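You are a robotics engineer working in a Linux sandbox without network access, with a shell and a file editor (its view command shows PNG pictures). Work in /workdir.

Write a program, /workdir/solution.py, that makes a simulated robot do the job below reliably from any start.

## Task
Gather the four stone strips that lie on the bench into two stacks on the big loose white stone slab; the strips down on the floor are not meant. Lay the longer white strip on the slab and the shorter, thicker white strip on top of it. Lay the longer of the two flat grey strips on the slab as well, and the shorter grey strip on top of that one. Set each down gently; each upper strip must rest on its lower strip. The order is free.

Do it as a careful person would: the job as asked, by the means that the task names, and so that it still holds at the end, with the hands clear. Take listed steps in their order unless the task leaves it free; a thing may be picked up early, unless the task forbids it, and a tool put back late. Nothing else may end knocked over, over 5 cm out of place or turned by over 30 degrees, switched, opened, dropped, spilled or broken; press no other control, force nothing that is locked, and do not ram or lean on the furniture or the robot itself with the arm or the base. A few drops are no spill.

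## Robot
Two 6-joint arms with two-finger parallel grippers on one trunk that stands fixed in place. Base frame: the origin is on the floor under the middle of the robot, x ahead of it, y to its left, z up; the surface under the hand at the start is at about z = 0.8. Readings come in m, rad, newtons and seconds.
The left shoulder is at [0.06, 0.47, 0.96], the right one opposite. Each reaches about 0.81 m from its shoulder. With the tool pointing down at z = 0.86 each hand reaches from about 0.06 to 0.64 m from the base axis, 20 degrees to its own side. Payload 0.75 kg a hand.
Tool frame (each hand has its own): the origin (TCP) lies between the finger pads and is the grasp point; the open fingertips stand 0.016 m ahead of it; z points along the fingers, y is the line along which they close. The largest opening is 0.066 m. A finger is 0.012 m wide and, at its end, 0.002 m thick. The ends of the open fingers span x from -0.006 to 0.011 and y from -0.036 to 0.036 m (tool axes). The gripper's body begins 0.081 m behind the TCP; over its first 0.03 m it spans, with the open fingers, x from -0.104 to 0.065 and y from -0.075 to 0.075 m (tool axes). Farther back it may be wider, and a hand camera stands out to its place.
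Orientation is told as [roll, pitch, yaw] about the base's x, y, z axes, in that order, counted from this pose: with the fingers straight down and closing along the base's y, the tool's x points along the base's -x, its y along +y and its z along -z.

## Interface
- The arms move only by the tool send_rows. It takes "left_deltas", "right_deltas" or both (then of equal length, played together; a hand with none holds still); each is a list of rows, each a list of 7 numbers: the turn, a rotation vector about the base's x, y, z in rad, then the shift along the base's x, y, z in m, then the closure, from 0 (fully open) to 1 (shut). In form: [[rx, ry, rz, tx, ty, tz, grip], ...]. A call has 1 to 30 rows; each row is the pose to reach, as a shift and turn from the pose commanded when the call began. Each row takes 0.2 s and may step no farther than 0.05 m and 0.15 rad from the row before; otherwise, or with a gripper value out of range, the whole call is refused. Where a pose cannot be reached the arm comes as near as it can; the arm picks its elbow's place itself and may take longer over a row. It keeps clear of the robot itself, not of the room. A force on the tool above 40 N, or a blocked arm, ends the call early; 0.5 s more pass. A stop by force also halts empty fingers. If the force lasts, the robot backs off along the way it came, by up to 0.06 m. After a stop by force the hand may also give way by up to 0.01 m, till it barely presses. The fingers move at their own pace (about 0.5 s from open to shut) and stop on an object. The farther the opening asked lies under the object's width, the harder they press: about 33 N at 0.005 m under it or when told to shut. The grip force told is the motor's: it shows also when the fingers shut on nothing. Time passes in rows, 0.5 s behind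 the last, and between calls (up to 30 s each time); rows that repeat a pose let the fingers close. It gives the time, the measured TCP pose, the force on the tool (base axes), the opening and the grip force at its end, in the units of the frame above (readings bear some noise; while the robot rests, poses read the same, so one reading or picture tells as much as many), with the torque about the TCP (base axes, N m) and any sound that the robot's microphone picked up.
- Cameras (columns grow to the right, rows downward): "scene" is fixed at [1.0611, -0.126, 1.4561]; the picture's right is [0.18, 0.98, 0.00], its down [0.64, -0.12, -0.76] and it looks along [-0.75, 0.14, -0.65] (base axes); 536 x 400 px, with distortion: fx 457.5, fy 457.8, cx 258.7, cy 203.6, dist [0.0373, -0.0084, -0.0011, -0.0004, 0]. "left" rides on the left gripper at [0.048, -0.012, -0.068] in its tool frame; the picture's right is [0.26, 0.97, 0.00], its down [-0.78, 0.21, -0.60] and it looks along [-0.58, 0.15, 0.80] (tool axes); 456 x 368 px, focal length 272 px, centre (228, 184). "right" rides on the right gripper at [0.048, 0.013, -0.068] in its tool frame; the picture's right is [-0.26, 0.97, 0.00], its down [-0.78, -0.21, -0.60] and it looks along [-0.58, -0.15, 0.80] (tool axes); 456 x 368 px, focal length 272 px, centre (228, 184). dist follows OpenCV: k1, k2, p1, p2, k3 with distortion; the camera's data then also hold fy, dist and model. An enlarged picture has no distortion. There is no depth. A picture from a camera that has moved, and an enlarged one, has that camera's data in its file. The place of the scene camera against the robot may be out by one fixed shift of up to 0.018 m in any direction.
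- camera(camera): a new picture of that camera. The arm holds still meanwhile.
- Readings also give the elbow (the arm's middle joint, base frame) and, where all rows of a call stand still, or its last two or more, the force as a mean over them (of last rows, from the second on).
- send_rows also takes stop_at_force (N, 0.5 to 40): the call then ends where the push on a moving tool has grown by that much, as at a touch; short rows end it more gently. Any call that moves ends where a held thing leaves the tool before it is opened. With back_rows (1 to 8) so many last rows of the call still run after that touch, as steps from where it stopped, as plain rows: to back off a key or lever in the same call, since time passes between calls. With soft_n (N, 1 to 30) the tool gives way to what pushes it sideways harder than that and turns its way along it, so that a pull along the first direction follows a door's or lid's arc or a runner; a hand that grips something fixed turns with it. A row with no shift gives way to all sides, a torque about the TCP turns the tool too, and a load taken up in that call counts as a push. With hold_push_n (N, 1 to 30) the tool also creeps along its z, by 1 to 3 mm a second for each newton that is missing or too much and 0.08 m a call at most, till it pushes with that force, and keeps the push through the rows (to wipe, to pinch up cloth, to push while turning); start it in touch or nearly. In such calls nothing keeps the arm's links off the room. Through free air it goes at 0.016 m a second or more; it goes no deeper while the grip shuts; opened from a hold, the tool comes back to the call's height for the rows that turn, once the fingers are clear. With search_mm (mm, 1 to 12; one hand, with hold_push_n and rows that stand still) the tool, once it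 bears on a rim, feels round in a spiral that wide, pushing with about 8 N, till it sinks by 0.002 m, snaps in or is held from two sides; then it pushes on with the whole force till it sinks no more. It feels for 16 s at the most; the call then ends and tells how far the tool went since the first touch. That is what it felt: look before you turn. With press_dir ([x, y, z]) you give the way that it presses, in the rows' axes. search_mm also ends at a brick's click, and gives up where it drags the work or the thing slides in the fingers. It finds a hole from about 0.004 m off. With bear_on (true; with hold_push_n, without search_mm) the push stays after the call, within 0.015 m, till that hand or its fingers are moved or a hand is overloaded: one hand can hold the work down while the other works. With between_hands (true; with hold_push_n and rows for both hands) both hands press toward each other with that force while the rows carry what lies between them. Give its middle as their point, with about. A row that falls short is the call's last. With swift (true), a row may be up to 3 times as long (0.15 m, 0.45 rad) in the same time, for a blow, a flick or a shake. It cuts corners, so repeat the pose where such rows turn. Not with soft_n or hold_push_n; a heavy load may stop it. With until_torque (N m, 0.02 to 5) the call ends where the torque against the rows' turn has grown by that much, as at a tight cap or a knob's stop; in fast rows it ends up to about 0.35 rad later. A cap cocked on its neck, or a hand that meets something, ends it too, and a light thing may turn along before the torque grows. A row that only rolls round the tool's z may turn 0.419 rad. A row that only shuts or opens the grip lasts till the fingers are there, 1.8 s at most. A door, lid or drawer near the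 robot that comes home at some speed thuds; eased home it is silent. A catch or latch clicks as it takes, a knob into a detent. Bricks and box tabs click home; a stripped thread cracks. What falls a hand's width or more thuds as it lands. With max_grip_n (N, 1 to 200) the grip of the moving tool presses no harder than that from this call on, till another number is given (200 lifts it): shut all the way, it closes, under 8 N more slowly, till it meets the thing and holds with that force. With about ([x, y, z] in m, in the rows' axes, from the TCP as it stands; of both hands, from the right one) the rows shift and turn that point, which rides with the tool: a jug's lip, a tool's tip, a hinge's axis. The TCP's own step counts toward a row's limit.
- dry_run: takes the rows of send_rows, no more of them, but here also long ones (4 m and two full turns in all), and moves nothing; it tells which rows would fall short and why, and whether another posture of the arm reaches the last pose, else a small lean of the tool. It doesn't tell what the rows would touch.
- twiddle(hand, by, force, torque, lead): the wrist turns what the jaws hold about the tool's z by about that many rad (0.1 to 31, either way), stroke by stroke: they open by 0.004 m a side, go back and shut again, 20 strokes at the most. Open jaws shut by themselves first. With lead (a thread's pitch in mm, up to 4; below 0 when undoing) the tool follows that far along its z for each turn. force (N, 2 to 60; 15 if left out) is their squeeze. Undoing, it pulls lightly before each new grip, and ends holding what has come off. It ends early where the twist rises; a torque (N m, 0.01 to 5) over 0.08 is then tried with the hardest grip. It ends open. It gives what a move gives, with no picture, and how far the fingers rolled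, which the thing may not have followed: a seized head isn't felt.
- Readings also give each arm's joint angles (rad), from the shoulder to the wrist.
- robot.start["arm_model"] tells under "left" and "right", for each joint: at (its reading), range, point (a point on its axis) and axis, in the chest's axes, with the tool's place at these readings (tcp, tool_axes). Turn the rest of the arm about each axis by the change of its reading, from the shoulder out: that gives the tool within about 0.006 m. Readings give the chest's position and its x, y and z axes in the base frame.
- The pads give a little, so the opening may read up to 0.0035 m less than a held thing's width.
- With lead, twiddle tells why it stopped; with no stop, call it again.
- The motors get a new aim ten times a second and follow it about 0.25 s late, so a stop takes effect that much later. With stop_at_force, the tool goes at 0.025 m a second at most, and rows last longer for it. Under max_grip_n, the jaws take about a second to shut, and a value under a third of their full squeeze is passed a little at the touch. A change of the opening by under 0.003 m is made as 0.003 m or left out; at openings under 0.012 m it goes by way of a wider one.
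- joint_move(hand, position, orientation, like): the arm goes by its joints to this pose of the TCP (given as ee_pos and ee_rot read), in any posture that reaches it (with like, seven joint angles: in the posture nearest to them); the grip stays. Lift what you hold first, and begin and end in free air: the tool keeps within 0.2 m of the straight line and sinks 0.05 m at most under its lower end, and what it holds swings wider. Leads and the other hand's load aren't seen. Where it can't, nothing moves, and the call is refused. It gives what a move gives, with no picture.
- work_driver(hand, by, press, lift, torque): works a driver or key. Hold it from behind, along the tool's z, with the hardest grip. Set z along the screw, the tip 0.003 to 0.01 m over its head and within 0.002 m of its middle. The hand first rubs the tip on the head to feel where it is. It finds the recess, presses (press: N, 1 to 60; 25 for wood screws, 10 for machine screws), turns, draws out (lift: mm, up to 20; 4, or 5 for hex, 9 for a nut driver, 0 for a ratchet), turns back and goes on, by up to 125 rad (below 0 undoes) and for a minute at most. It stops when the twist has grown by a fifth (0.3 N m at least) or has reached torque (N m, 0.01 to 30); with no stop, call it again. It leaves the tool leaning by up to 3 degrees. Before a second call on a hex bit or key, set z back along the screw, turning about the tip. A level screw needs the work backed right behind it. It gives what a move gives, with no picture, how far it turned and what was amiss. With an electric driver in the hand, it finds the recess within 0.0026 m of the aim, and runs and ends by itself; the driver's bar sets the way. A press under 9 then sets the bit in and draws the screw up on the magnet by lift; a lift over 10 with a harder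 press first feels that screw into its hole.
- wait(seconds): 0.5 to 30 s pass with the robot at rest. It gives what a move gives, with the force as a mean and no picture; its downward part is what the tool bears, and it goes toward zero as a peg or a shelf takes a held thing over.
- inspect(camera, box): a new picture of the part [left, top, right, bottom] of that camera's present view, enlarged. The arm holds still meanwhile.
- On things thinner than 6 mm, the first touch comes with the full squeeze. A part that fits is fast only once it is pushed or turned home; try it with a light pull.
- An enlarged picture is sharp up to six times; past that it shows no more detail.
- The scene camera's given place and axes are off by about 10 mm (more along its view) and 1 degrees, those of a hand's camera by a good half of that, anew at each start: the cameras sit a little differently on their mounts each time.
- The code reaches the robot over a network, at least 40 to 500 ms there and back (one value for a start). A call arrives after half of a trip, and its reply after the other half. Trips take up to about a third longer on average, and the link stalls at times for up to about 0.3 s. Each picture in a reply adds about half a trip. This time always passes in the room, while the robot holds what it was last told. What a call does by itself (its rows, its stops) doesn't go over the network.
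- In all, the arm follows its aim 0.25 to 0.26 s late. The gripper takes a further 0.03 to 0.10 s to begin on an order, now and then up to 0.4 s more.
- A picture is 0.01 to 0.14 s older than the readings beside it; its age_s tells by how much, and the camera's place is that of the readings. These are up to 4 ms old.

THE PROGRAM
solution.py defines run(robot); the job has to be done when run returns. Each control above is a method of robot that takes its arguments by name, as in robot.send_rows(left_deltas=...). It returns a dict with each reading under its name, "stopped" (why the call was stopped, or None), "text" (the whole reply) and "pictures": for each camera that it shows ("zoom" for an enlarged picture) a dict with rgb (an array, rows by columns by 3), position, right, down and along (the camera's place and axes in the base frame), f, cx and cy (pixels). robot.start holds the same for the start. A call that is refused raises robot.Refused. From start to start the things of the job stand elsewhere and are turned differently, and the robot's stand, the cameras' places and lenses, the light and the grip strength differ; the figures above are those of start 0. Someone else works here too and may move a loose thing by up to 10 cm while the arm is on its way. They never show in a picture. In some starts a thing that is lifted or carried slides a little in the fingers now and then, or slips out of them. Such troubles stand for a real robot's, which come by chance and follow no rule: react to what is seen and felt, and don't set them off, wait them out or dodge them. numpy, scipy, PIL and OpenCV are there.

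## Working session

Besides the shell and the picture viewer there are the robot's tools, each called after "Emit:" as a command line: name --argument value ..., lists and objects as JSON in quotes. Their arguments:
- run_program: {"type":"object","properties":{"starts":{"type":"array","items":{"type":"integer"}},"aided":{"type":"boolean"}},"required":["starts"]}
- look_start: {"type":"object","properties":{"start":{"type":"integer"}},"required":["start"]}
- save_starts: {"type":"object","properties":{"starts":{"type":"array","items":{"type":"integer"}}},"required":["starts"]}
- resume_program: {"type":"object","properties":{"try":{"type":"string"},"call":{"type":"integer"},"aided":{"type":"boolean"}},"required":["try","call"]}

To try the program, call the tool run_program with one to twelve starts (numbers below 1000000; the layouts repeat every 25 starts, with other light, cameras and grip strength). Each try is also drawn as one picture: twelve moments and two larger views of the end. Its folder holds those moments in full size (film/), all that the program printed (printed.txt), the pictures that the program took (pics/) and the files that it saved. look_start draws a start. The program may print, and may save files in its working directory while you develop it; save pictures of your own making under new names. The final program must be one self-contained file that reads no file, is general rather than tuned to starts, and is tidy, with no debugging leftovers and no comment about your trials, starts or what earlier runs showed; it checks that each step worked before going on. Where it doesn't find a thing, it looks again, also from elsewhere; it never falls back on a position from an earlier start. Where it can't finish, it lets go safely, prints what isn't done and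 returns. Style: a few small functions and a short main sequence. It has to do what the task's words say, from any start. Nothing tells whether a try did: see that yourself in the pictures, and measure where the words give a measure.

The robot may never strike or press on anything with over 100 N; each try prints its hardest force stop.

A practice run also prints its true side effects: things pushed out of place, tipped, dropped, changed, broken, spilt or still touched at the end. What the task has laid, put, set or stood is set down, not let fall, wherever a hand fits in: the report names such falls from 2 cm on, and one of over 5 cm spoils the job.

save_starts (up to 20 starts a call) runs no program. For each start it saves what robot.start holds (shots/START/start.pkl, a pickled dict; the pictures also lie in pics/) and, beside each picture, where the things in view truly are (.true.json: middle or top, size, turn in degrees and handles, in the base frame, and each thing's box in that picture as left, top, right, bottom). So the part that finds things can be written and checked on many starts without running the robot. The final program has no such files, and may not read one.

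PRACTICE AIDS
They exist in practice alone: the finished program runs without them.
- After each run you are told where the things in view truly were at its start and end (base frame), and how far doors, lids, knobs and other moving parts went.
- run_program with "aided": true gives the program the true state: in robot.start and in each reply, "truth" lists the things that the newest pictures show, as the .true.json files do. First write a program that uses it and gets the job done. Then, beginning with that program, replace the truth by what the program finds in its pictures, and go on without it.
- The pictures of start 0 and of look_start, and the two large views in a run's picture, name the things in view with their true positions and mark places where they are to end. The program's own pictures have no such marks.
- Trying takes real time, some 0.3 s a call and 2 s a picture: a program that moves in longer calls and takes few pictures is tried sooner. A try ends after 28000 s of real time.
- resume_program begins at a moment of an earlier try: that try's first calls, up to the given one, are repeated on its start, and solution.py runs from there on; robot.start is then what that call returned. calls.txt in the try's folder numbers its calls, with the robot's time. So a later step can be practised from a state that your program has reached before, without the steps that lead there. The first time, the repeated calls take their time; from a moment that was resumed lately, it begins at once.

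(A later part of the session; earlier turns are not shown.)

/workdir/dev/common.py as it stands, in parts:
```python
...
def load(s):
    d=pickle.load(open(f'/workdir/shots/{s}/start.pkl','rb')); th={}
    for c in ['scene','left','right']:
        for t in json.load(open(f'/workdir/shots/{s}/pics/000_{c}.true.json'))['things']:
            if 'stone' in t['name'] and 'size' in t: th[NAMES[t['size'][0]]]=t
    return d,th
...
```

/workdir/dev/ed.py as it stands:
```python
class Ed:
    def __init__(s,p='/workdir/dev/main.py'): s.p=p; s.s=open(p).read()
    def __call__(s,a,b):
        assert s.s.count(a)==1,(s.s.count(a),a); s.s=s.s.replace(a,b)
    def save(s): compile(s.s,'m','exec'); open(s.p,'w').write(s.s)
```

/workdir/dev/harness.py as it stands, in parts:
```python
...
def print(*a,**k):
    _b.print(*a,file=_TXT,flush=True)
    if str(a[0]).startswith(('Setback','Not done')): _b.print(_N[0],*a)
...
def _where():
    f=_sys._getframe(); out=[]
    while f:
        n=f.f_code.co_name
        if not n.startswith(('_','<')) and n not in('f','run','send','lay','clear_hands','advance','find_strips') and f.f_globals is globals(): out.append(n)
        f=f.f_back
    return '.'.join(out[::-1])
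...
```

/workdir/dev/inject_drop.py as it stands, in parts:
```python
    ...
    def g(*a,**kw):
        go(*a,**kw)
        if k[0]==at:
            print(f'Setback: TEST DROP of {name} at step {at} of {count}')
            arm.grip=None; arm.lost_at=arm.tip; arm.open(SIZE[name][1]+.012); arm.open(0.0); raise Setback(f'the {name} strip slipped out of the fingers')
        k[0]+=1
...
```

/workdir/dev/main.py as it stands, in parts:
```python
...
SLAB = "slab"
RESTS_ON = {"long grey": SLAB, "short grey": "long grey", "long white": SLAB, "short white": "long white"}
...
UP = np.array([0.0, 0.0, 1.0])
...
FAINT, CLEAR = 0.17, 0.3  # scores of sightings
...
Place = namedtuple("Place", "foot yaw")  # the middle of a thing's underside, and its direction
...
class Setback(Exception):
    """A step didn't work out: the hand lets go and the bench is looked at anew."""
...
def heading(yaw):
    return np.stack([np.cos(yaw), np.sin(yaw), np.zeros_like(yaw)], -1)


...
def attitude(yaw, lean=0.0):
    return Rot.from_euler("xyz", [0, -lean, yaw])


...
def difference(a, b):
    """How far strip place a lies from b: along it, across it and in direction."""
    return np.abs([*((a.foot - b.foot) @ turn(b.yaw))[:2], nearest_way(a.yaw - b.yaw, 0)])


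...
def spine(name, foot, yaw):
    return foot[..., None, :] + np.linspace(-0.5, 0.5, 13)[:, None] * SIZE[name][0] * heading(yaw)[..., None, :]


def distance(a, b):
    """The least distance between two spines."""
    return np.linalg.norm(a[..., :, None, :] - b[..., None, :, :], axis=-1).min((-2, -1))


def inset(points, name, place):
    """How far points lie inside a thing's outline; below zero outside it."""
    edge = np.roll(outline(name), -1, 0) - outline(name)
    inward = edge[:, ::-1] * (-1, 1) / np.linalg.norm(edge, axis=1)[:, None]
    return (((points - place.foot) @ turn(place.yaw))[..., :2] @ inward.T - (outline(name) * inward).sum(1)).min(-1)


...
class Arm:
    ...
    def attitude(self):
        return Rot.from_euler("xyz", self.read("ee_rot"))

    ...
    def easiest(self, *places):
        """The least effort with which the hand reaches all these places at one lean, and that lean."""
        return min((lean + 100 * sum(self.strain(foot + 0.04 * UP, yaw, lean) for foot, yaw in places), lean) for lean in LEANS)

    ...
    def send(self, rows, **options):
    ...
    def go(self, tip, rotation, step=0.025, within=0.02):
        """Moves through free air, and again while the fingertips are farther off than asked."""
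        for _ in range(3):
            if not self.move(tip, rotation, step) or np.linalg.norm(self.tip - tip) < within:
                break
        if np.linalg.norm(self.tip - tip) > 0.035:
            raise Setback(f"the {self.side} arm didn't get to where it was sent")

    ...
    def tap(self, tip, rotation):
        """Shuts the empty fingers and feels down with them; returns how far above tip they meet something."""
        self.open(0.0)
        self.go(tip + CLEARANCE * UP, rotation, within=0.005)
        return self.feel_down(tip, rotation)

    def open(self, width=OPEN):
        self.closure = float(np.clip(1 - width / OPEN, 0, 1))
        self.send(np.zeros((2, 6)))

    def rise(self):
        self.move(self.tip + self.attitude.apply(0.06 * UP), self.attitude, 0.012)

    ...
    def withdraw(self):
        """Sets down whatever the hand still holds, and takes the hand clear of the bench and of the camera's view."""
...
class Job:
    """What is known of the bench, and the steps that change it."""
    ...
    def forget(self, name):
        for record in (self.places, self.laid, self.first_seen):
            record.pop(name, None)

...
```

```bash
cd /workdir/dev; cat > t30.py <<'E'
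import pickle,glob,numpy as np,sys
from main import *
np.set_printoptions(suppress=True,linewidth=220,precision=3)
for d in sorted(glob.glob('../runs/02[0-9]_*')):
    try: L,F=pickle.load(open(d+'/log.pkl','rb'))
    except Exception as e: continue
    for i,f in enumerate(F):
        if f['where'].endswith('look_closer.locate'):
            n=f['parts'][0]; lo=RESTS_ON[n]; g=F[i-1]
            P=lambda t:Place(np.array(t['centre']),np.radians(t['yaw']))
            t,tl=f['truth'][n],f['truth'][lo]
            rel=difference(P(t),P(tl)); e=difference(Place(*f['place']),P(t)); el=difference(Place(*g['place']),P(tl))
            print(d[8:],i,n,'true rel',rel,'z',t['foot_top_z'],'| fit %.2f/%.2f'%(f['score'],f['share']),'OK ' if (e<(.03,.02,.2)).all() else 'bad',e,'| lower %.2f'%g['score'],el)
E
python t30.py
```

```text
023_start178 135 short grey true rel [0.019 0.045 0.017] z [0.815, 0.827] | fit 0.31/1.00 bad [0.08  0.005 0.008] | lower 0.33 [0.007 0.006 0.005]
023_start178 164 short grey true rel [0.021 0.043 0.052] z [0.815, 0.827] | fit 0.38/1.00 OK  [0.004 0.001 0.017] | lower 0.34 [0.006 0.004 0.006]
023_start179 190 short grey true rel [0.027 0.042 0.07 ] z [0.815, 0.827] | fit 0.30/1.00 bad [0.027 0.075 0.118] | lower 0.34 [0.07  0.033 0.001]
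023_start179 219 short grey true rel [0.027 0.042 0.07 ] z [0.815, 0.827] | fit 0.32/0.82 bad [0.168 0.001 0.886] | lower 0.33 [0.079 0.032 0.015]
023_start179 248 short grey true rel [0.027 0.042 0.07 ] z [0.815, 0.827] | fit 0.33/0.82 bad [0.17  0.014 0.94 ] | lower 0.32 [0.079 0.034 0.015]
023_start179 278 short grey true rel [0.027 0.042 0.07 ] z [0.815, 0.827] | fit 0.32/0.82 bad [0.17  0.007 0.911] | lower 0.33 [0.083 0.037 0.011]
023_start179 309 short grey true rel [0.027 0.042 0.07 ] z [0.815, 0.827] | fit 0.32/0.82 bad [0.172 0.007 0.907] | lower 0.33 [0.087 0.035 0.017]
023_start179 338 short grey true rel [0.027 0.042 0.07 ] z [0.815, 0.827] | fit 0.32/0.81 bad [0.168 0.004 0.899] | lower 0.32 [0.078 0.032 0.011]
023_start179 368 short grey true rel [0.027 0.042 0.07 ] z [0.815, 0.827] | fit 0.32/0.82 bad [0.17  0.004 0.901] | lower 0.32 [0.082 0.031 0.016]
023_start179 397 short grey true rel [0.027 0.042 0.07 ] z [0.815, 0.827] | fit 0.32/0.82 bad [0.168 0.007 0.905] | lower 0.32 [0.078 0.029 0.009]
023_start179 427 short grey true rel [0.027 0.042 0.07 ] z [0.815, 0.827] | fit 0.32/0.82 bad [0.168 0.001 0.887] | lower 0.31 [0.078 0.033 0.014]
023_start179 458 short grey true rel [0.027 0.042 0.07 ] z [0.815, 0.827] | fit 0.33/0.84 bad [0.166 0.006 0.921] | lower 0.33 [0.083 0.039 0.012]
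023_start179 487 short grey true rel [0.027 0.042 0.07 ] z [0.815, 0.827] | fit 0.32/0.82 bad [0.171 0.011 0.941] | lower 0.33 [0.082 0.032 0.016]
023_start179 516 short grey true rel [0.027 0.042 0.07 ] z [0.815, 0.827] | fit 0.32/0.83 bad [0.177 0.014 0.94 ] | lower 0.33 [0.083 0.039 0.017]
023_start179 546 short grey true rel [0.027 0.042 0.07 ] z [0.815, 0.827] | fit 0.33/0.84 bad [0.169 0.011 0.951] | lower 0.32 [0.078 0.035 0.015]
023_start179 575 short grey true rel [0.027 0.042 0.07 ] z [0.815, 0.827] | fit 0.32/0.81 bad [0.168 0.005 0.9  ] | lower 0.32 [0.078 0.033 0.014]
023_start179 605 short grey true rel [0.027 0.042 0.07 ] z [0.815, 0.827] | fit 0.33/0.81 bad [0.168 0.004 0.899] | lower 0.32 [0.083 0.037 0.011]
023_start179 634 short grey true rel [0.027 0.042 0.07 ] z [0.815, 0.827] | fit 0.32/0.81 bad [0.164 0.001 0.898] | lower 0.32 [0.078 0.034 0.01 ]
023_start179 652 short grey true rel [0.027 0.042 0.07 ] z [0.815, 0.827] | fit 0.32/0.83 bad [0.175 0.014 0.936] | lower 0.33 [0.083 0.037 0.017]
023_start179 667 short grey true rel [0.027 0.042 0.07 ] z [0.815, 0.827] | fit 0.33/0.81 bad [0.168 0.004 0.904] | lower 0.31 [0.083 0.036 0.015]
023_start184 162 short grey true rel [0.045 0.074 0.192] z [0.8, 0.812] | fit 0.25/0.83 bad [0.048 0.026 0.231] | lower 0.28 [0.052 0.03  0.025]
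023_start185 190 short white true rel [0.029 0.114 0.716] z [0.8, 0.848] | fit 0.42/0.93 OK  [0.014 0.003 0.006] | lower 0.49 [0.003 0.001 0.001]
023_start185 207 short white true rel [0.029 0.114 0.716] z [0.8, 0.848] | fit 0.38/0.89 OK  [0.007 0.    0.007] | lower 0.49 [0.003 0.002 0.   ]
023_start186 136 short grey true rel [0.002 0.002 0.017] z [0.827, 0.839] | fit 0.37/1.00 OK  [0.008 0.006 0.02 ] | lower 0.38 [0.036 0.039 0.028]
023_start186 174 short grey true rel [0.    0.011 0.035] z [0.827, 0.839] | fit 0.22/1.00 bad [0.008 0.111 0.017] | lower 0.31 [0.026 0.008 0.016]
023_start186 213 short grey true rel [0.    0.011 0.035] z [0.827, 0.839] | fit 0.19/0.93 bad [0.049 0.096 0.017] | lower 0.29 [0.003 0.002 0.004]
023_start186 252 short grey true rel [0.    0.012 0.035] z [0.827, 0.839] | fit 0.17/0.81 bad [0.099 0.099 0.206] | lower 0.29 [0.007 0.002 0.006]
023_start186 292 short grey true rel [0.    0.012 0.035] z [0.827, 0.839] | fit 0.20/0.87 bad [0.101 0.107 0.192] | lower 0.29 [0.007 0.003 0.006]
023_start186 330 short grey true rel [0.    0.012 0.035] z [0.827, 0.839] | fit 0.17/0.83 bad [0.019 0.104 0.019] | lower 0.29 [0.013 0.001 0.003]
023_start186 360 short grey true rel [0.001 0.014 0.017] z [0.827, 0.839] | fit 0.16/0.81 bad [0.007 0.103 0.01 ] | lower 0.22 [0.065 0.015 0.002]
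023_start186 390 short grey true rel [0.002 0.014 0.017] z [0.827, 0.839] | fit 0.19/0.93 bad [0.043 0.097 0.033] | lower 0.29 [0.027 0.013 0.007]
023_start186 426 short grey true rel [0.001 0.014 0.017] z [0.827, 0.839] | fit 0.18/0.91 bad [0.    0.113 0.003] | lower 0.28 [0.031 0.019 0.001]
023_start186 461 short grey true rel [0.002 0.014 0.017] z [0.827, 0.839] | fit 0.18/0.89 bad [0.002 0.107 0.024] | lower 0.26 [0.031 0.015 0.003]
023_start186 497 short grey true rel [0.002 0.014 0.017] z [0.827, 0.839] | fit 0.18/0.91 bad [0.001 0.11  0.006] | lower 0.27 [0.035 0.016 0.008]
023_start186 532 short grey true rel [0.002 0.014 0.017] z [0.827, 0.839] | fit 0.16/0.91 bad [0.002 0.109 0.013] | lower 0.26 [0.031 0.016 0.003]
023_start186 582 short white true rel [0.025 0.087 0.332] z [0.8, 0.851] | fit 0.22/1.00 bad [0.051 0.019 0.313] | lower 0.48 [0.006 0.018 0.039]
024_start175 136 short grey true rel [0.    0.046 0.017] z [0.815, 0.827] | fit 0.42/1.00 OK  [0.002 0.006 0.044] | lower 0.34 [0.002 0.006 0.054]
024_start179 108 short grey true rel [0.028 0.049 0.105] z [0.815, 0.827] | fit 0.46/1.00 OK  [0.002 0.003 0.055] | lower 0.34 [0.001 0.002 0.033]
024_start184 139 short grey true rel [0.012 0.039 0.105] z [0.815, 0.827] | fit 0.38/1.00 OK  [0.002 0.003 0.028] | lower 0.32 [0.018 0.001 0.021]
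024_start184 287 short white true rel [0.085 0.114 0.663] z [0.8, 0.852] | fit 0.24/0.99 bad [0.104 0.002 0.601] | lower 0.46 [0.002 0.008 0.064]
024_start184 306 short white true rel [0.085 0.115 0.663] z [0.8, 0.852] | fit 0.27/0.96 bad [0.325 0.03  0.888] | lower 0.42 [0.001 0.007 0.051]
024_start184 324 short white true rel [0.085 0.115 0.663] z [0.8, 0.852] | fit 0.19/1.00 bad [0.11  0.014 0.66 ] | lower 0.47 [0.002 0.008 0.054]
024_start184 343 short white true rel [0.087 0.117 0.541] z [0.8, 0.851] | fit 0.25/0.87 bad [0.014 0.022 0.264] | lower 0.46 [0.003 0.007 0.055]
024_start186 205 short grey true rel [0.003 0.004 0.   ] z [0.827, 0.839] | fit 0.05/0.58 bad [0.086 0.021 0.007] | lower 0.40 [0.003 0.003 0.016]
024_start187 237 short white true rel [0.007 0.038 0.   ] z [0.815, 0.845] | fit 0.44/1.00 OK  [0.005 0.001 0.03 ] | lower 0.47 [0.003 0.004 0.02 ]
024_start189 167 short grey true rel [0.007 0.005 0.035] z [0.827, 0.839] | fit 0.13/0.87 bad [0.072 0.102 0.319] | lower 0.37 [0.001 0.009 0.082]
024_start189 197 short grey true rel [0.007 0.005 0.035] z [0.827, 0.839] | fit 0.06/0.86 bad [0.094 0.101 0.27 ] | lower 0.35 [0.004 0.008 0.078]
024_start189 227 short grey true rel [0.007 0.005 0.035] z [0.827, 0.839] | fit 0.08/0.88 bad [0.088 0.11  0.338] | lower 0.36 [0.004 0.009 0.075]
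024_start189 257 short grey true rel [0.007 0.006 0.035] z [0.827, 0.839] | fit 0.07/0.89 bad [0.091 0.109 0.273] | lower 0.35 [0.008 0.005 0.075]
024_start189 287 short grey true rel [0.007 0.006 0.035] z [0.827, 0.839] | fit 0.08/0.85 bad [0.093 0.104 0.303] | lower 0.36 [0.005 0.009 0.074]
024_start189 317 short grey true rel [0.007 0.006 0.035] z [0.827, 0.839] | fit 0.08/0.87 bad [0.093 0.106 0.272] | lower 0.34 [0.01  0.007 0.077]
024_start189 347 short grey true rel [0.006 0.007 0.052] z [0.827, 0.839] | fit 0.07/0.87 bad [0.09  0.102 0.276] | lower 0.34 [0.004 0.006 0.071]
024_start189 377 short grey true rel [0.006 0.007 0.052] z [0.827, 0.839] | fit 0.08/0.87 bad [0.096 0.105 0.316] | lower 0.34 [0.009 0.006 0.074]
024_start189 407 short grey true rel [0.005 0.007 0.052] z [0.827, 0.839] | fit 0.08/0.85 bad [0.092 0.099 0.272] | lower 0.34 [0.005 0.009 0.074]
024_start189 446 short grey true rel [0.006 0.008 0.052] z [0.827, 0.839] | fit 0.10/0.84 bad [0.077 0.109 0.336] | lower 0.33 [0.006 0.011 0.064]
024_start189 476 short grey true rel [0.006 0.008 0.052] z [0.827, 0.839] | fit 0.05/0.87 bad [0.099 0.103 0.315] | lower 0.33 [0.006 0.007 0.059]
024_start189 506 short grey true rel [0.006 0.008 0.052] z [0.827, 0.839] | fit 0.08/0.85 bad [0.094 0.109 0.277] | lower 0.33 [0.005 0.006 0.071]
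```

```bash
cd /workdir/dev; python - <<'E'
from ed import Ed
rep=Ed()
rep("""        return (upper not in self.places or self.misses[upper] > 1
                or distance(spine(upper, *self.places[upper]), spine(lower, *self.places[lower])) < 0.06)
""","""        return upper not in self.places or self.misses[upper] > 1 or inset(self.places[upper].foot, lower, self.places[lower]) > -0.06
""")
rep("> (0.02, 0.008, 0.1)).any()","> (0.035, 0.018, 0.15)).any()")
rep("        if beside.score > FAINT:\n","        if beside.score > (FAINT if self.misses[upper] else CLEAR):\n")
rep("""        gap = arm.tap(tip, rotation)
        arm.rise()
        if not -0.005 < gap < 0.009:
            self.forget(upper)
            raise Setback(f"the {upper} strip isn't on the {RESTS_ON[upper]} strip")
        self.checked.add(upper)
""","""        for aside in np.outer((0, 0.009, -0.009), heading(place.yaw + np.pi / 2)):
            gap = arm.tap(tip + aside, rotation)
            arm.rise()
            if -0.005 < gap < 0.009:
                self.checked.add(upper)
                return
        self.forget(upper)
        self.misses[upper] += 1
        raise Setback(f"the {upper} strip isn't on the {RESTS_ON[upper]} strip")
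""")
rep.save()
E
cat > inject_blind.py <<'E'

# ---- practice only: the scene camera finds nothing in the first survey
_find=Job.find; _SV=[0]; _sv2=Job.survey
def _s2(s):
    _SV[0]+=1; _sv2(s)
Job.survey=_s2
def _fd(s,views,names,expected):
    if _SV[0]==1 and 'search' not in _where(): return {}
    return _find(s,views,names,expected)
Job.find=_fd
E
cat > inject_slab.py <<'E'

# ---- practice only: the idle hand shoves the slab while a strip is on its way
_carry2=Job.carry; _SHOVED=[]
def _cy2(s,arm,start,end):
    n=list(RESTS_ON).index(arm.grip.name)
    which=int(abs(s.robot.start['pictures']['scene']['position'][0])*1e6)%4
    if not _SHOVED and n==which:
        _SHOVED.append(1); other=next(a for a in s.arms if a is not arm); t=_TRUTH['slab']
        slab=Place(np.array([*t['centre'][:2],.8]),np.radians(t['yaw'])); d=np.array([0,other.outward,0.])
        base=slab.foot+(.015,0,0); r=next(r for r in np.arange(0,.3,.002) if inset(base+r*d,SLAB,slab)<-.012)
        p=base+r*d; lean=other.easiest(Place(p,0.),Place(p-.07*d,0.))[1]
        print(f'Setback: TEST SHOVE while holding {arm.grip.name}, from',t['centre'],t['yaw'])
        other.go(p+.09*UP,attitude(0.,lean)); other.tap(p,attitude(0.,lean))
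        other.send(np.c_[np.zeros((24,3)),np.linspace(.003*UP,-.11*d+.003*UP,24)])
        other.send(np.c_[np.zeros((4,3)),np.linspace(0*UP,.04*d,4)])
        other.withdraw(); s.robot.camera(camera='scene'); t=_TRUTH['slab']
        print('Setback: TEST SHOVE to',t['centre'],t['yaw'])
    return _carry2(s,arm,start,end)
Job.carry=_cy2
E
cat main.py harness.py inject_blind.py inject_slab.py > ../solution.py
```

```text
(no output)
```

Emit:
run_program --starts '[190,191,192,193,194,200,201,202]' --aided true

```text
start 190: the program ran to its end; ended at 569 s after 298 calls; force stops 0; side effects: slab white was pushed out of place; picture: runs/025_start190/film.png
truly, at the start (base frame, m): stone strip middle [0.389, 0.321, 0.81], turned -166.0 degrees; white stone slab middle [0.432, 0.117, 0.807], turned 178.0 degrees; stone strip middle [0.457, 0.414, 0.815], turned 179.0 degrees; broken stone strip middle [0.402, -0.174, 0.806], turned -5.0 degrees; broken stone strip middle [0.358, -0.297, 0.806], turned -176.0 degrees; batch card middle [0.72, -0.1, 0.801], turned 90.0 degrees; rubber stamp middle [0.45, -0.44, 0.839], turned 90.0 degrees; spanner middle [0.665, 0.2, 0.804], turned 94.0 degrees; marble offcut middle [0.751, 0.027, 0.805], turned 64.0 degrees
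truly, at the end (base frame, m): stone strip middle [0.402, 0.09, 0.825], turned -157.0 degrees; white stone slab middle [0.422, 0.045, 0.807], turned 168.0 degrees; stone strip middle [0.401, 0.089, 0.85], turned -157.0 degrees; broken stone strip middle [0.365, 0.02, 0.821], turned 23.0 degrees; broken stone strip middle [0.365, 0.019, 0.833], turned -158.0 degrees; rubber stamp middle [0.45, -0.44, 0.839], turned 90.0 degrees
101 Setback: TEST SHOVE while holding long grey, from [0.432, 0.117, 0.807] 178.0
121 Setback: TEST SHOVE to [0.422, 0.045, 0.807] 168.0

start 191: the program ran to its end; ended at 667 s after 388 calls; force stops 0; side effects: slab white was pushed out of place; picture: runs/025_start191/film.png
truly, at the start (base frame, m): stone strip middle [0.52, 0.292, 0.81], turned -4.0 degrees; white stone slab middle [0.496, 0.08, 0.807], turned -14.0 degrees; stone strip middle [0.408, 0.442, 0.815], turned -43.0 degrees; broken stone strip middle [0.58, -0.161, 0.806], turned 2.0 degrees; broken stone strip middle [0.428, -0.309, 0.806], turned -80.0 degrees; spanner middle [0.715, 0.2, 0.804], turned 94.0 degrees
truly, at the end (base frame, m): stone strip middle [0.462, 0.059, 0.825], turned -5.0 degrees; white stone slab middle [0.498, -0.012, 0.807], turned -16.0 degrees; stone strip middle [0.47, 0.058, 0.85], turned -5.0 degrees; broken stone strip middle [0.458, -0.061, 0.821], turned -4.0 degrees; broken stone strip middle [0.449, -0.058, 0.833], turned -4.0 degrees; rubber stamp middle [0.5, -0.44, 0.839], turned 90.0 degrees
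truly, parts that move: bench scale tare button slides from 0 (shut) to 2 (open) mm: -0 at the start, -0 to -0 on the way, -0 at the end
108 Setback: TEST SHOVE while holding long grey, from [0.496, 0.08, 0.807] -14.0
126 Setback: TEST SHOVE to [0.498, -0.012, 0.807] -16.0
142 Setback: the place for the long grey strip has changed.
226 Setback: the short grey strip slipped out of the fingers.

start 192: the program ran to its end; ended at 508 s after 302 calls; force stops 1, the hardest at 40 N; side effects: slab white was pushed out of place; picture: runs/025_start192/film.png
truly, at the start (base frame, m): stone strip middle [0.369, 0.243, 0.81], turned 176.0 degrees; white stone slab middle [0.444, 0.006, 0.807], turned -2.0 degrees; stone strip middle [0.357, 0.438, 0.815], turned -169.0 degrees; broken stone strip middle [0.45, -0.21, 0.806], turned -180.0 degrees; broken stone strip middle [0.313, -0.341, 0.806], turned 81.0 degrees; spanner middle [0.665, 0.15, 0.804], turned 94.0 degrees; bench scale tare button middle [0.734, 0.095, 0.819], slid to -0.0 (shut 0.0, open 0.002); finished tile middle [0.59, 0.51, 0.805], turned 91.0 degrees; batch card middle [0.72, -0.15, 0.801], turned 90.0 degrees; spray bottle middle [0.78, 0.34, 0.935], turned -100.0 degrees
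truly, at the end (base frame, m): stone strip middle [0.389, 0.023, 0.825], turned -164.0 degrees; white stone slab middle [0.454, -0.047, 0.807], turned -4.0 degrees; stone strip middle [0.395, 0.024, 0.85], turned -165.0 degrees; broken stone strip middle [0.432, -0.052, 0.821], turned -165.0 degrees; broken stone strip middle [0.43, -0.051, 0.833], turned 15.0 degrees; rubber stamp middle [0.45, -0.49, 0.839], turned 90.0 degrees
truly, parts that move: bench scale tare button slides from 0 (shut) to 2 (open) mm: -0 at the start, -0 to -0 on the way, -0 at the end
103 Setback: TEST SHOVE while holding long grey, from [0.444, 0.006, 0.807] -2.0
121 Setback: TEST SHOVE to [0.454, -0.047, 0.807] -4.0

start 193: the program ran to its end; ended at 500 s after 300 calls; force stops 1, the hardest at 40 N; side effects: none; picture: runs/025_start193/film.png
truly, at the start (base frame, m): stone strip middle [0.363, 0.3, 0.81], turned -16.0 degrees; white stone slab middle [0.457, 0.052, 0.807], turned 80.0 degrees; stone strip middle [0.475, 0.5, 0.815], turned -93.0 degrees; broken stone strip middle [0.494, -0.175, 0.806], turned 5.0 degrees; broken stone strip middle [0.39, -0.286, 0.806], turned 1.0 degrees; spanner middle [0.665, 0.2, 0.804], turned 94.0 degrees; rubber stamp middle [0.45, -0.44, 0.839], turned 90.0 degrees; batch card middle [0.72, -0.1, 0.801], turned 90.0 degrees; bench scale tare button middle [0.734, 0.145, 0.819], slid to -0.0 (shut 0.0, open 0.002)
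truly, at the end (base frame, m): stone strip middle [0.438, 0.101, 0.825], turned 25.0 degrees; white stone slab middle [0.466, 0.011, 0.807], turned 78.0 degrees; stone strip middle [0.445, 0.104, 0.85], turned -156.0 degrees; broken stone strip middle [0.416, -0.005, 0.821], turned 23.0 degrees; broken stone strip middle [0.421, -0.002, 0.833], turned 22.0 degrees; rubber stamp middle [0.45, -0.44, 0.839], turned 90.0 degrees
truly, parts that move: bench scale tare button slides from 0 (shut) to 2 (open) mm: -0 at the start, -0 to -0 on the way, -0 at the end; spray bottle trigger turns from 0 (shut) to 20 (open) degrees: -0 at the start, -0 to -0 on the way, -0 at the end
108 Setback: TEST SHOVE while holding long grey, from [0.457, 0.052, 0.807] 80.0
125 Setback: TEST SHOVE to [0.466, 0.011, 0.807] 78.0

start 194: the program ran to its end; ended at 530 s after 304 calls; force stops 0; side effects: slab white was pushed out of place; picture: runs/025_start194/film.png
truly, at the start (base frame, m): stone strip middle [0.483, 0.194, 0.81], turned -4.0 degrees; white stone slab middle [0.483, -0.021, 0.807], turned 96.0 degrees; stone strip middle [0.349, 0.354, 0.815], turned 89.0 degrees; broken stone strip middle [0.474, -0.263, 0.806], turned 180.0 degrees; broken stone strip middle [0.398, -0.385, 0.806], turned 122.0 degrees; spanner middle [0.665, 0.1, 0.804], turned 94.0 degrees
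truly, at the end (base frame, m): stone strip middle [0.471, 0.0, 0.825], turned -17.0 degrees; white stone slab middle [0.494, -0.095, 0.807], turned 91.0 degrees; stone strip middle [0.479, -0.005, 0.85], turned 162.0 degrees; broken stone strip middle [0.461, -0.094, 0.821], turned 160.0 degrees; broken stone strip middle [0.461, -0.095, 0.833], turned 160.0 degrees; rubber stamp middle [0.45, -0.54, 0.839], turned 90.0 degrees
truly, parts that move: bench scale tare button slides from 0 (shut) to 2 (open) mm: -0 at the start, -0 to -0 on the way, -0 at the end
103 Setback: TEST SHOVE while holding long grey, from [0.483, -0.021, 0.807] 96.0
122 Setback: TEST SHOVE to [0.494, -0.095, 0.807] 91.0

start 200: the program ran to its end; ended at 546 s after 347 calls; force stops 1, the hardest at 40 N; side effects: slab white was pushed out of place; picture: runs/025_start200/film.png
truly, at the start (base frame, m): stone strip middle [0.441, 0.219, 0.81], turned 6.0 degrees; white stone slab middle [0.444, -0.022, 0.807], turned 169.0 degrees; stone strip middle [0.522, 0.31, 0.815], turned 7.0 degrees; broken stone strip middle [0.466, -0.249, 0.806], turned 10.0 degrees; broken stone strip middle [0.394, -0.345, 0.806], turned -177.0 degrees; rubber stamp middle [0.45, -0.49, 0.839], turned 90.0 degrees; spanner middle [0.665, 0.15, 0.804], turned 94.0 degrees; ink pad middle [0.59, -0.46, 0.808], turned 90.0 degrees; batch card middle [0.72, -0.15, 0.801], turned 90.0 degrees
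truly, at the end (base frame, m): stone strip middle [0.416, -0.024, 0.825], turned -16.0 degrees; white stone slab middle [0.443, -0.076, 0.807], turned 162.0 degrees; stone strip middle [0.422, -0.027, 0.85], turned -16.0 degrees; broken stone strip middle [0.396, -0.119, 0.821], turned -21.0 degrees; broken stone strip middle [0.4, -0.121, 0.833], turned 160.0 degrees; rubber stamp middle [0.45, -0.49, 0.839], turned 90.0 degrees
truly, parts that move: bench scale tare button slides from 0 (shut) to 2 (open) mm: -0 at the start, -0 to -0 on the way, -0 at the end
108 Setback: TEST SHOVE while holding long grey, from [0.444, -0.022, 0.807] 169.0
127 Setback: TEST SHOVE to [0.442, -0.076, 0.807] 162.0
139 Setback: the place for the long grey strip has changed.

start 201: the program ran to its end; ended at 515 s after 302 calls; force stops 1, the hardest at 40 N; side effects: slab white was pushed out of place; picture: runs/025_start201/film.png
truly, at the start (base frame, m): stone strip middle [0.4, 0.25, 0.81], turned 180.0 degrees; white stone slab middle [0.383, 0.016, 0.807], turned 158.0 degrees; stone strip middle [0.286, 0.4, 0.815], turned -77.0 degrees; broken stone strip middle [0.476, -0.242, 0.806], turned -7.0 degrees; broken stone strip middle [0.346, -0.397, 0.806], turned 14.0 degrees; spanner middle [0.615, 0.15, 0.804], turned 94.0 degrees; bench scale tare button middle [0.684, 0.095, 0.819], slid to -0.0 (shut 0.0, open 0.002)
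truly, at the end (base frame, m): stone strip middle [0.403, 0.02, 0.825], turned -179.0 degrees; white stone slab middle [0.389, -0.041, 0.807], turned 154.0 degrees; stone strip middle [0.4, 0.019, 0.85], turned 0.0 degrees; broken stone strip middle [0.373, -0.034, 0.821], turned 3.0 degrees; broken stone strip middle [0.373, -0.032, 0.833], turned 3.0 degrees; rubber stamp middle [0.4, -0.49, 0.839], turned 90.0 degrees; ink pad middle [0.54, -0.46, 0.808], turned 90.0 degrees
truly, parts that move: bench scale tare button slides from 0 (shut) to 2 (open) mm: -0 at the start, -0 to -0 on the way, -0 at the end; spray bottle trigger turns from 0 (shut) to 20 (open) degrees: -0 at the start, -0 to -0 on the way, -0 at the end
103 Setback: TEST SHOVE while holding long grey, from [0.383, 0.016, 0.807] 158.0
121 Setback: TEST SHOVE to [0.389, -0.041, 0.807] 154.0

start 202: the program ran to its end; ended at 630 s after 353 calls; force stops 1, the hardest at 40 N; side effects: slab white was pushed out of place; picture: runs/025_start202/film.png
truly, at the start (base frame, m): stone strip middle [0.477, 0.264, 0.81], turned 177.0 degrees; white stone slab middle [0.401, 0.015, 0.807], turned 177.0 degrees; stone strip middle [0.322, 0.449, 0.815], turned -81.0 degrees; broken stone strip middle [0.452, -0.193, 0.806], turned 5.0 degrees; broken stone strip middle [0.537, -0.294, 0.806], turned 160.0 degrees; spanner middle [0.665, 0.2, 0.804], turned 94.0 degrees; bench scale tare button middle [0.734, 0.145, 0.819], slid to -0.0 (shut 0.0, open 0.002); rubber stamp middle [0.45, -0.44, 0.839], turned 90.0 degrees; batch card middle [0.72, -0.1, 0.801], turned 90.0 degrees; marble offcut middle [0.751, 0.027, 0.805], turned 64.0 degrees
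truly, at the end (base frame, m): stone strip middle [0.382, 0.003, 0.825], turned -175.0 degrees; white stone slab middle [0.409, -0.041, 0.807], turned 173.0 degrees; stone strip middle [0.379, 0.0, 0.85], turned 5.0 degrees; broken stone strip middle [0.374, -0.105, 0.821], turned 6.0 degrees; broken stone strip middle [0.374, -0.103, 0.833], turned -174.0 degrees; rubber stamp middle [0.45, -0.44, 0.839], turned 90.0 degrees
truly, parts that move: bench scale tare button slides from 0 (shut) to 2 (open) mm: -0 at the start, -0 to -0 on the way, -0 at the end; spray bottle trigger turns from 0 (shut) to 20 (open) degrees: -0 at the start, -0 to -0 on the way, -0 at the end
102 Setback: TEST SHOVE while holding long grey, from [0.401, 0.015, 0.807] 177.0
121 Setback: TEST SHOVE to [0.409, -0.041, 0.807] 173.0
133 Setback: the place for the long grey strip has changed.
154 Setback: the long grey strip has been moved.
```

```bash
cd /workdir/dev; python score.py 025; grep -h "CHANGE slab" ../runs/025_*/log.txt | tr '\n' ';' | sed 's/   CHANGE slab//g'; echo; grep -h -m1 -A5 SURVEY ../runs/025_start19[0-2]/log.txt | cut -c1-150
sed -i "s/which=int(abs(s.robot.start\['pictures'\]\['scene'\]\['position'\]\[0\])\*1e6)%4/which=1+int(round(abs(s.robot.start['pictures']['scene']['position'][0])*1e4))%3/" inject_slab.py; grep -n "which=" inject_slab.py; cat main.py harness.py inject_slab.py > ../solution.py
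```

```text
025_start190 grey: along   -0 across  -1 dz  12 skew  -1 | white: along    1 across   1 dz  25 skew   0 | Fz max 17.4 | probe shifts [1. 0.]
025_start191 grey: along   -9 across   2 dz  12 skew   0 | white: along    8 across  -0 dz  25 skew   0 | Fz max 19.6 | probe shifts [3. 1.]
025_start192 grey: along    2 across  -1 dz  12 skew   0 | white: along   -6 across   1 dz  25 skew  -1 | Fz max 17.3 | probe shifts [0. 1.]
025_start193 grey: along    6 across   1 dz  12 skew  -1 | white: along    8 across  -0 dz  25 skew  -1 | Fz max 20.5 | probe shifts [0. 1.]
025_start194 grey: along   -0 across   1 dz  12 skew   0 | white: along    9 across  -2 dz  25 skew  -1 | Fz max 19.3 | probe shifts [0. 1.]
025_start200 grey: along    4 across  -0 dz  12 skew   1 | white: along    7 across  -1 dz  25 skew   0 | Fz max 20.0 | probe shifts [1. 1.]
025_start201 grey: along    0 across   2 dz  12 skew   0 | white: along    3 across   1 dz  25 skew  -1 | Fz max 18.1 | probe shifts [3. 0.]
025_start202 grey: along    0 across   2 dz  12 skew   0 | white: along    3 across   3 dz  25 skew   0 | Fz max 39.3 | probe shifts [1. 2.]
 0.21 call 127; 0.0 call 225; 0.51 call 135; 0.0 call 190; 0.0 call 316; 0.17 call 127; 0.0 call 230; 0.12 call 132; 0.0 call 229; 0.3 call 128; 0.0 call 223; 0.35 call 134; 0.0 call 183; 0.0 call 274; 0.22 call 128; 0.0 call 228; 0.38 call 128; 0.0 call 184; 0.0 call 279;
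85 SURVEY {'slab@': [0.36, 0.33, 0.11, 0.17, 0.16, 0.2, 0.02, 0.04, 0.2, 0.1, 0.13, 0.15], 'long white@': [-0.02, 0.45, 0.5, 0.44, 0.32, 0.09, 0.18, 0
      slab         [0.4192 0.0857 0.8   ] 173.9 truth [0.432, 0.117, 0.807] 178.0 tilt 0
      long white   [0.3744 0.2704 0.8   ] 10.3 truth [0.389, 0.321, 0.81] -166.0 tilt 0
      short white  [0.436  0.3485 0.8   ] 175.6 truth [0.457, 0.414, 0.815] 179.0 tilt 0
      long grey    [ 0.3994 -0.1718  0.8   ] -5.5 truth [0.402, -0.174, 0.806] -5.0 tilt 0
      short grey   [ 0.3582 -0.2957  0.8   ] 3.8 truth [0.358, -0.297, 0.806] -176.0 tilt 0
--
85 SURVEY {'slab@': [0.46, 0.2, 0.12, 0.09, 0.18, 0.2, 0.03, 0.21, 0.15, 0.18, 0.14, 0.18], 'long white@': [0.12, 0.17, 0.48, 0.51, 0.4, 0.16, 0.21, 0
      slab         [0.5015 0.0805 0.8   ] -14.6 truth [0.496, 0.08, 0.807] -14.0 tilt 0
      long white   [0.5184 0.2916 0.8   ] -5.2 truth [0.52, 0.292, 0.81] -4.0 tilt 0
      short white  [0.4039 0.4347 0.8   ] -44.6 truth [0.408, 0.442, 0.815] -43.0 tilt 0
      long grey    [ 0.5794 -0.1516  0.8   ] -173.0 truth [0.58, -0.161, 0.806] 2.0 tilt 0
      short grey   [ 0.4305 -0.3133  0.8   ] 106.1 truth [0.428, -0.309, 0.806] -80.0 tilt 0
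--
85 SURVEY {'slab@': [0.4, 0.17, 0.08, 0.16, 0.16, 0.2, 0.32, 0.16, 0.24, 0.18, 0.11, 0.16], 'long white@': [0.17, 0.49, 0.54, 0.49, 0.48, 0.38, 0.09, 
      slab         [0.4492 0.0098 0.8   ] -1.5 truth [0.444, 0.006, 0.807] -2.0 tilt 0
      long white   [0.3686 0.2398 0.8   ] -2.9 truth [0.369, 0.243, 0.81] 176.0 tilt 0
      short white  [0.3582 0.446  0.8   ] 11.4 truth [0.357, 0.438, 0.815] -169.0 tilt 0
      short grey   [ 0.2986 -0.3356  0.8   ] 81.2 truth [0.313, -0.341, 0.806] 81.0 tilt 0
      long grey    [ 0.4486 -0.2165  0.8   ] -179.1 truth [0.45, -0.21, 0.806] -180.0 tilt 0
6:    which=1+int(round(abs(s.robot.start['pictures']['scene']['position'][0])*1e4))%3
```

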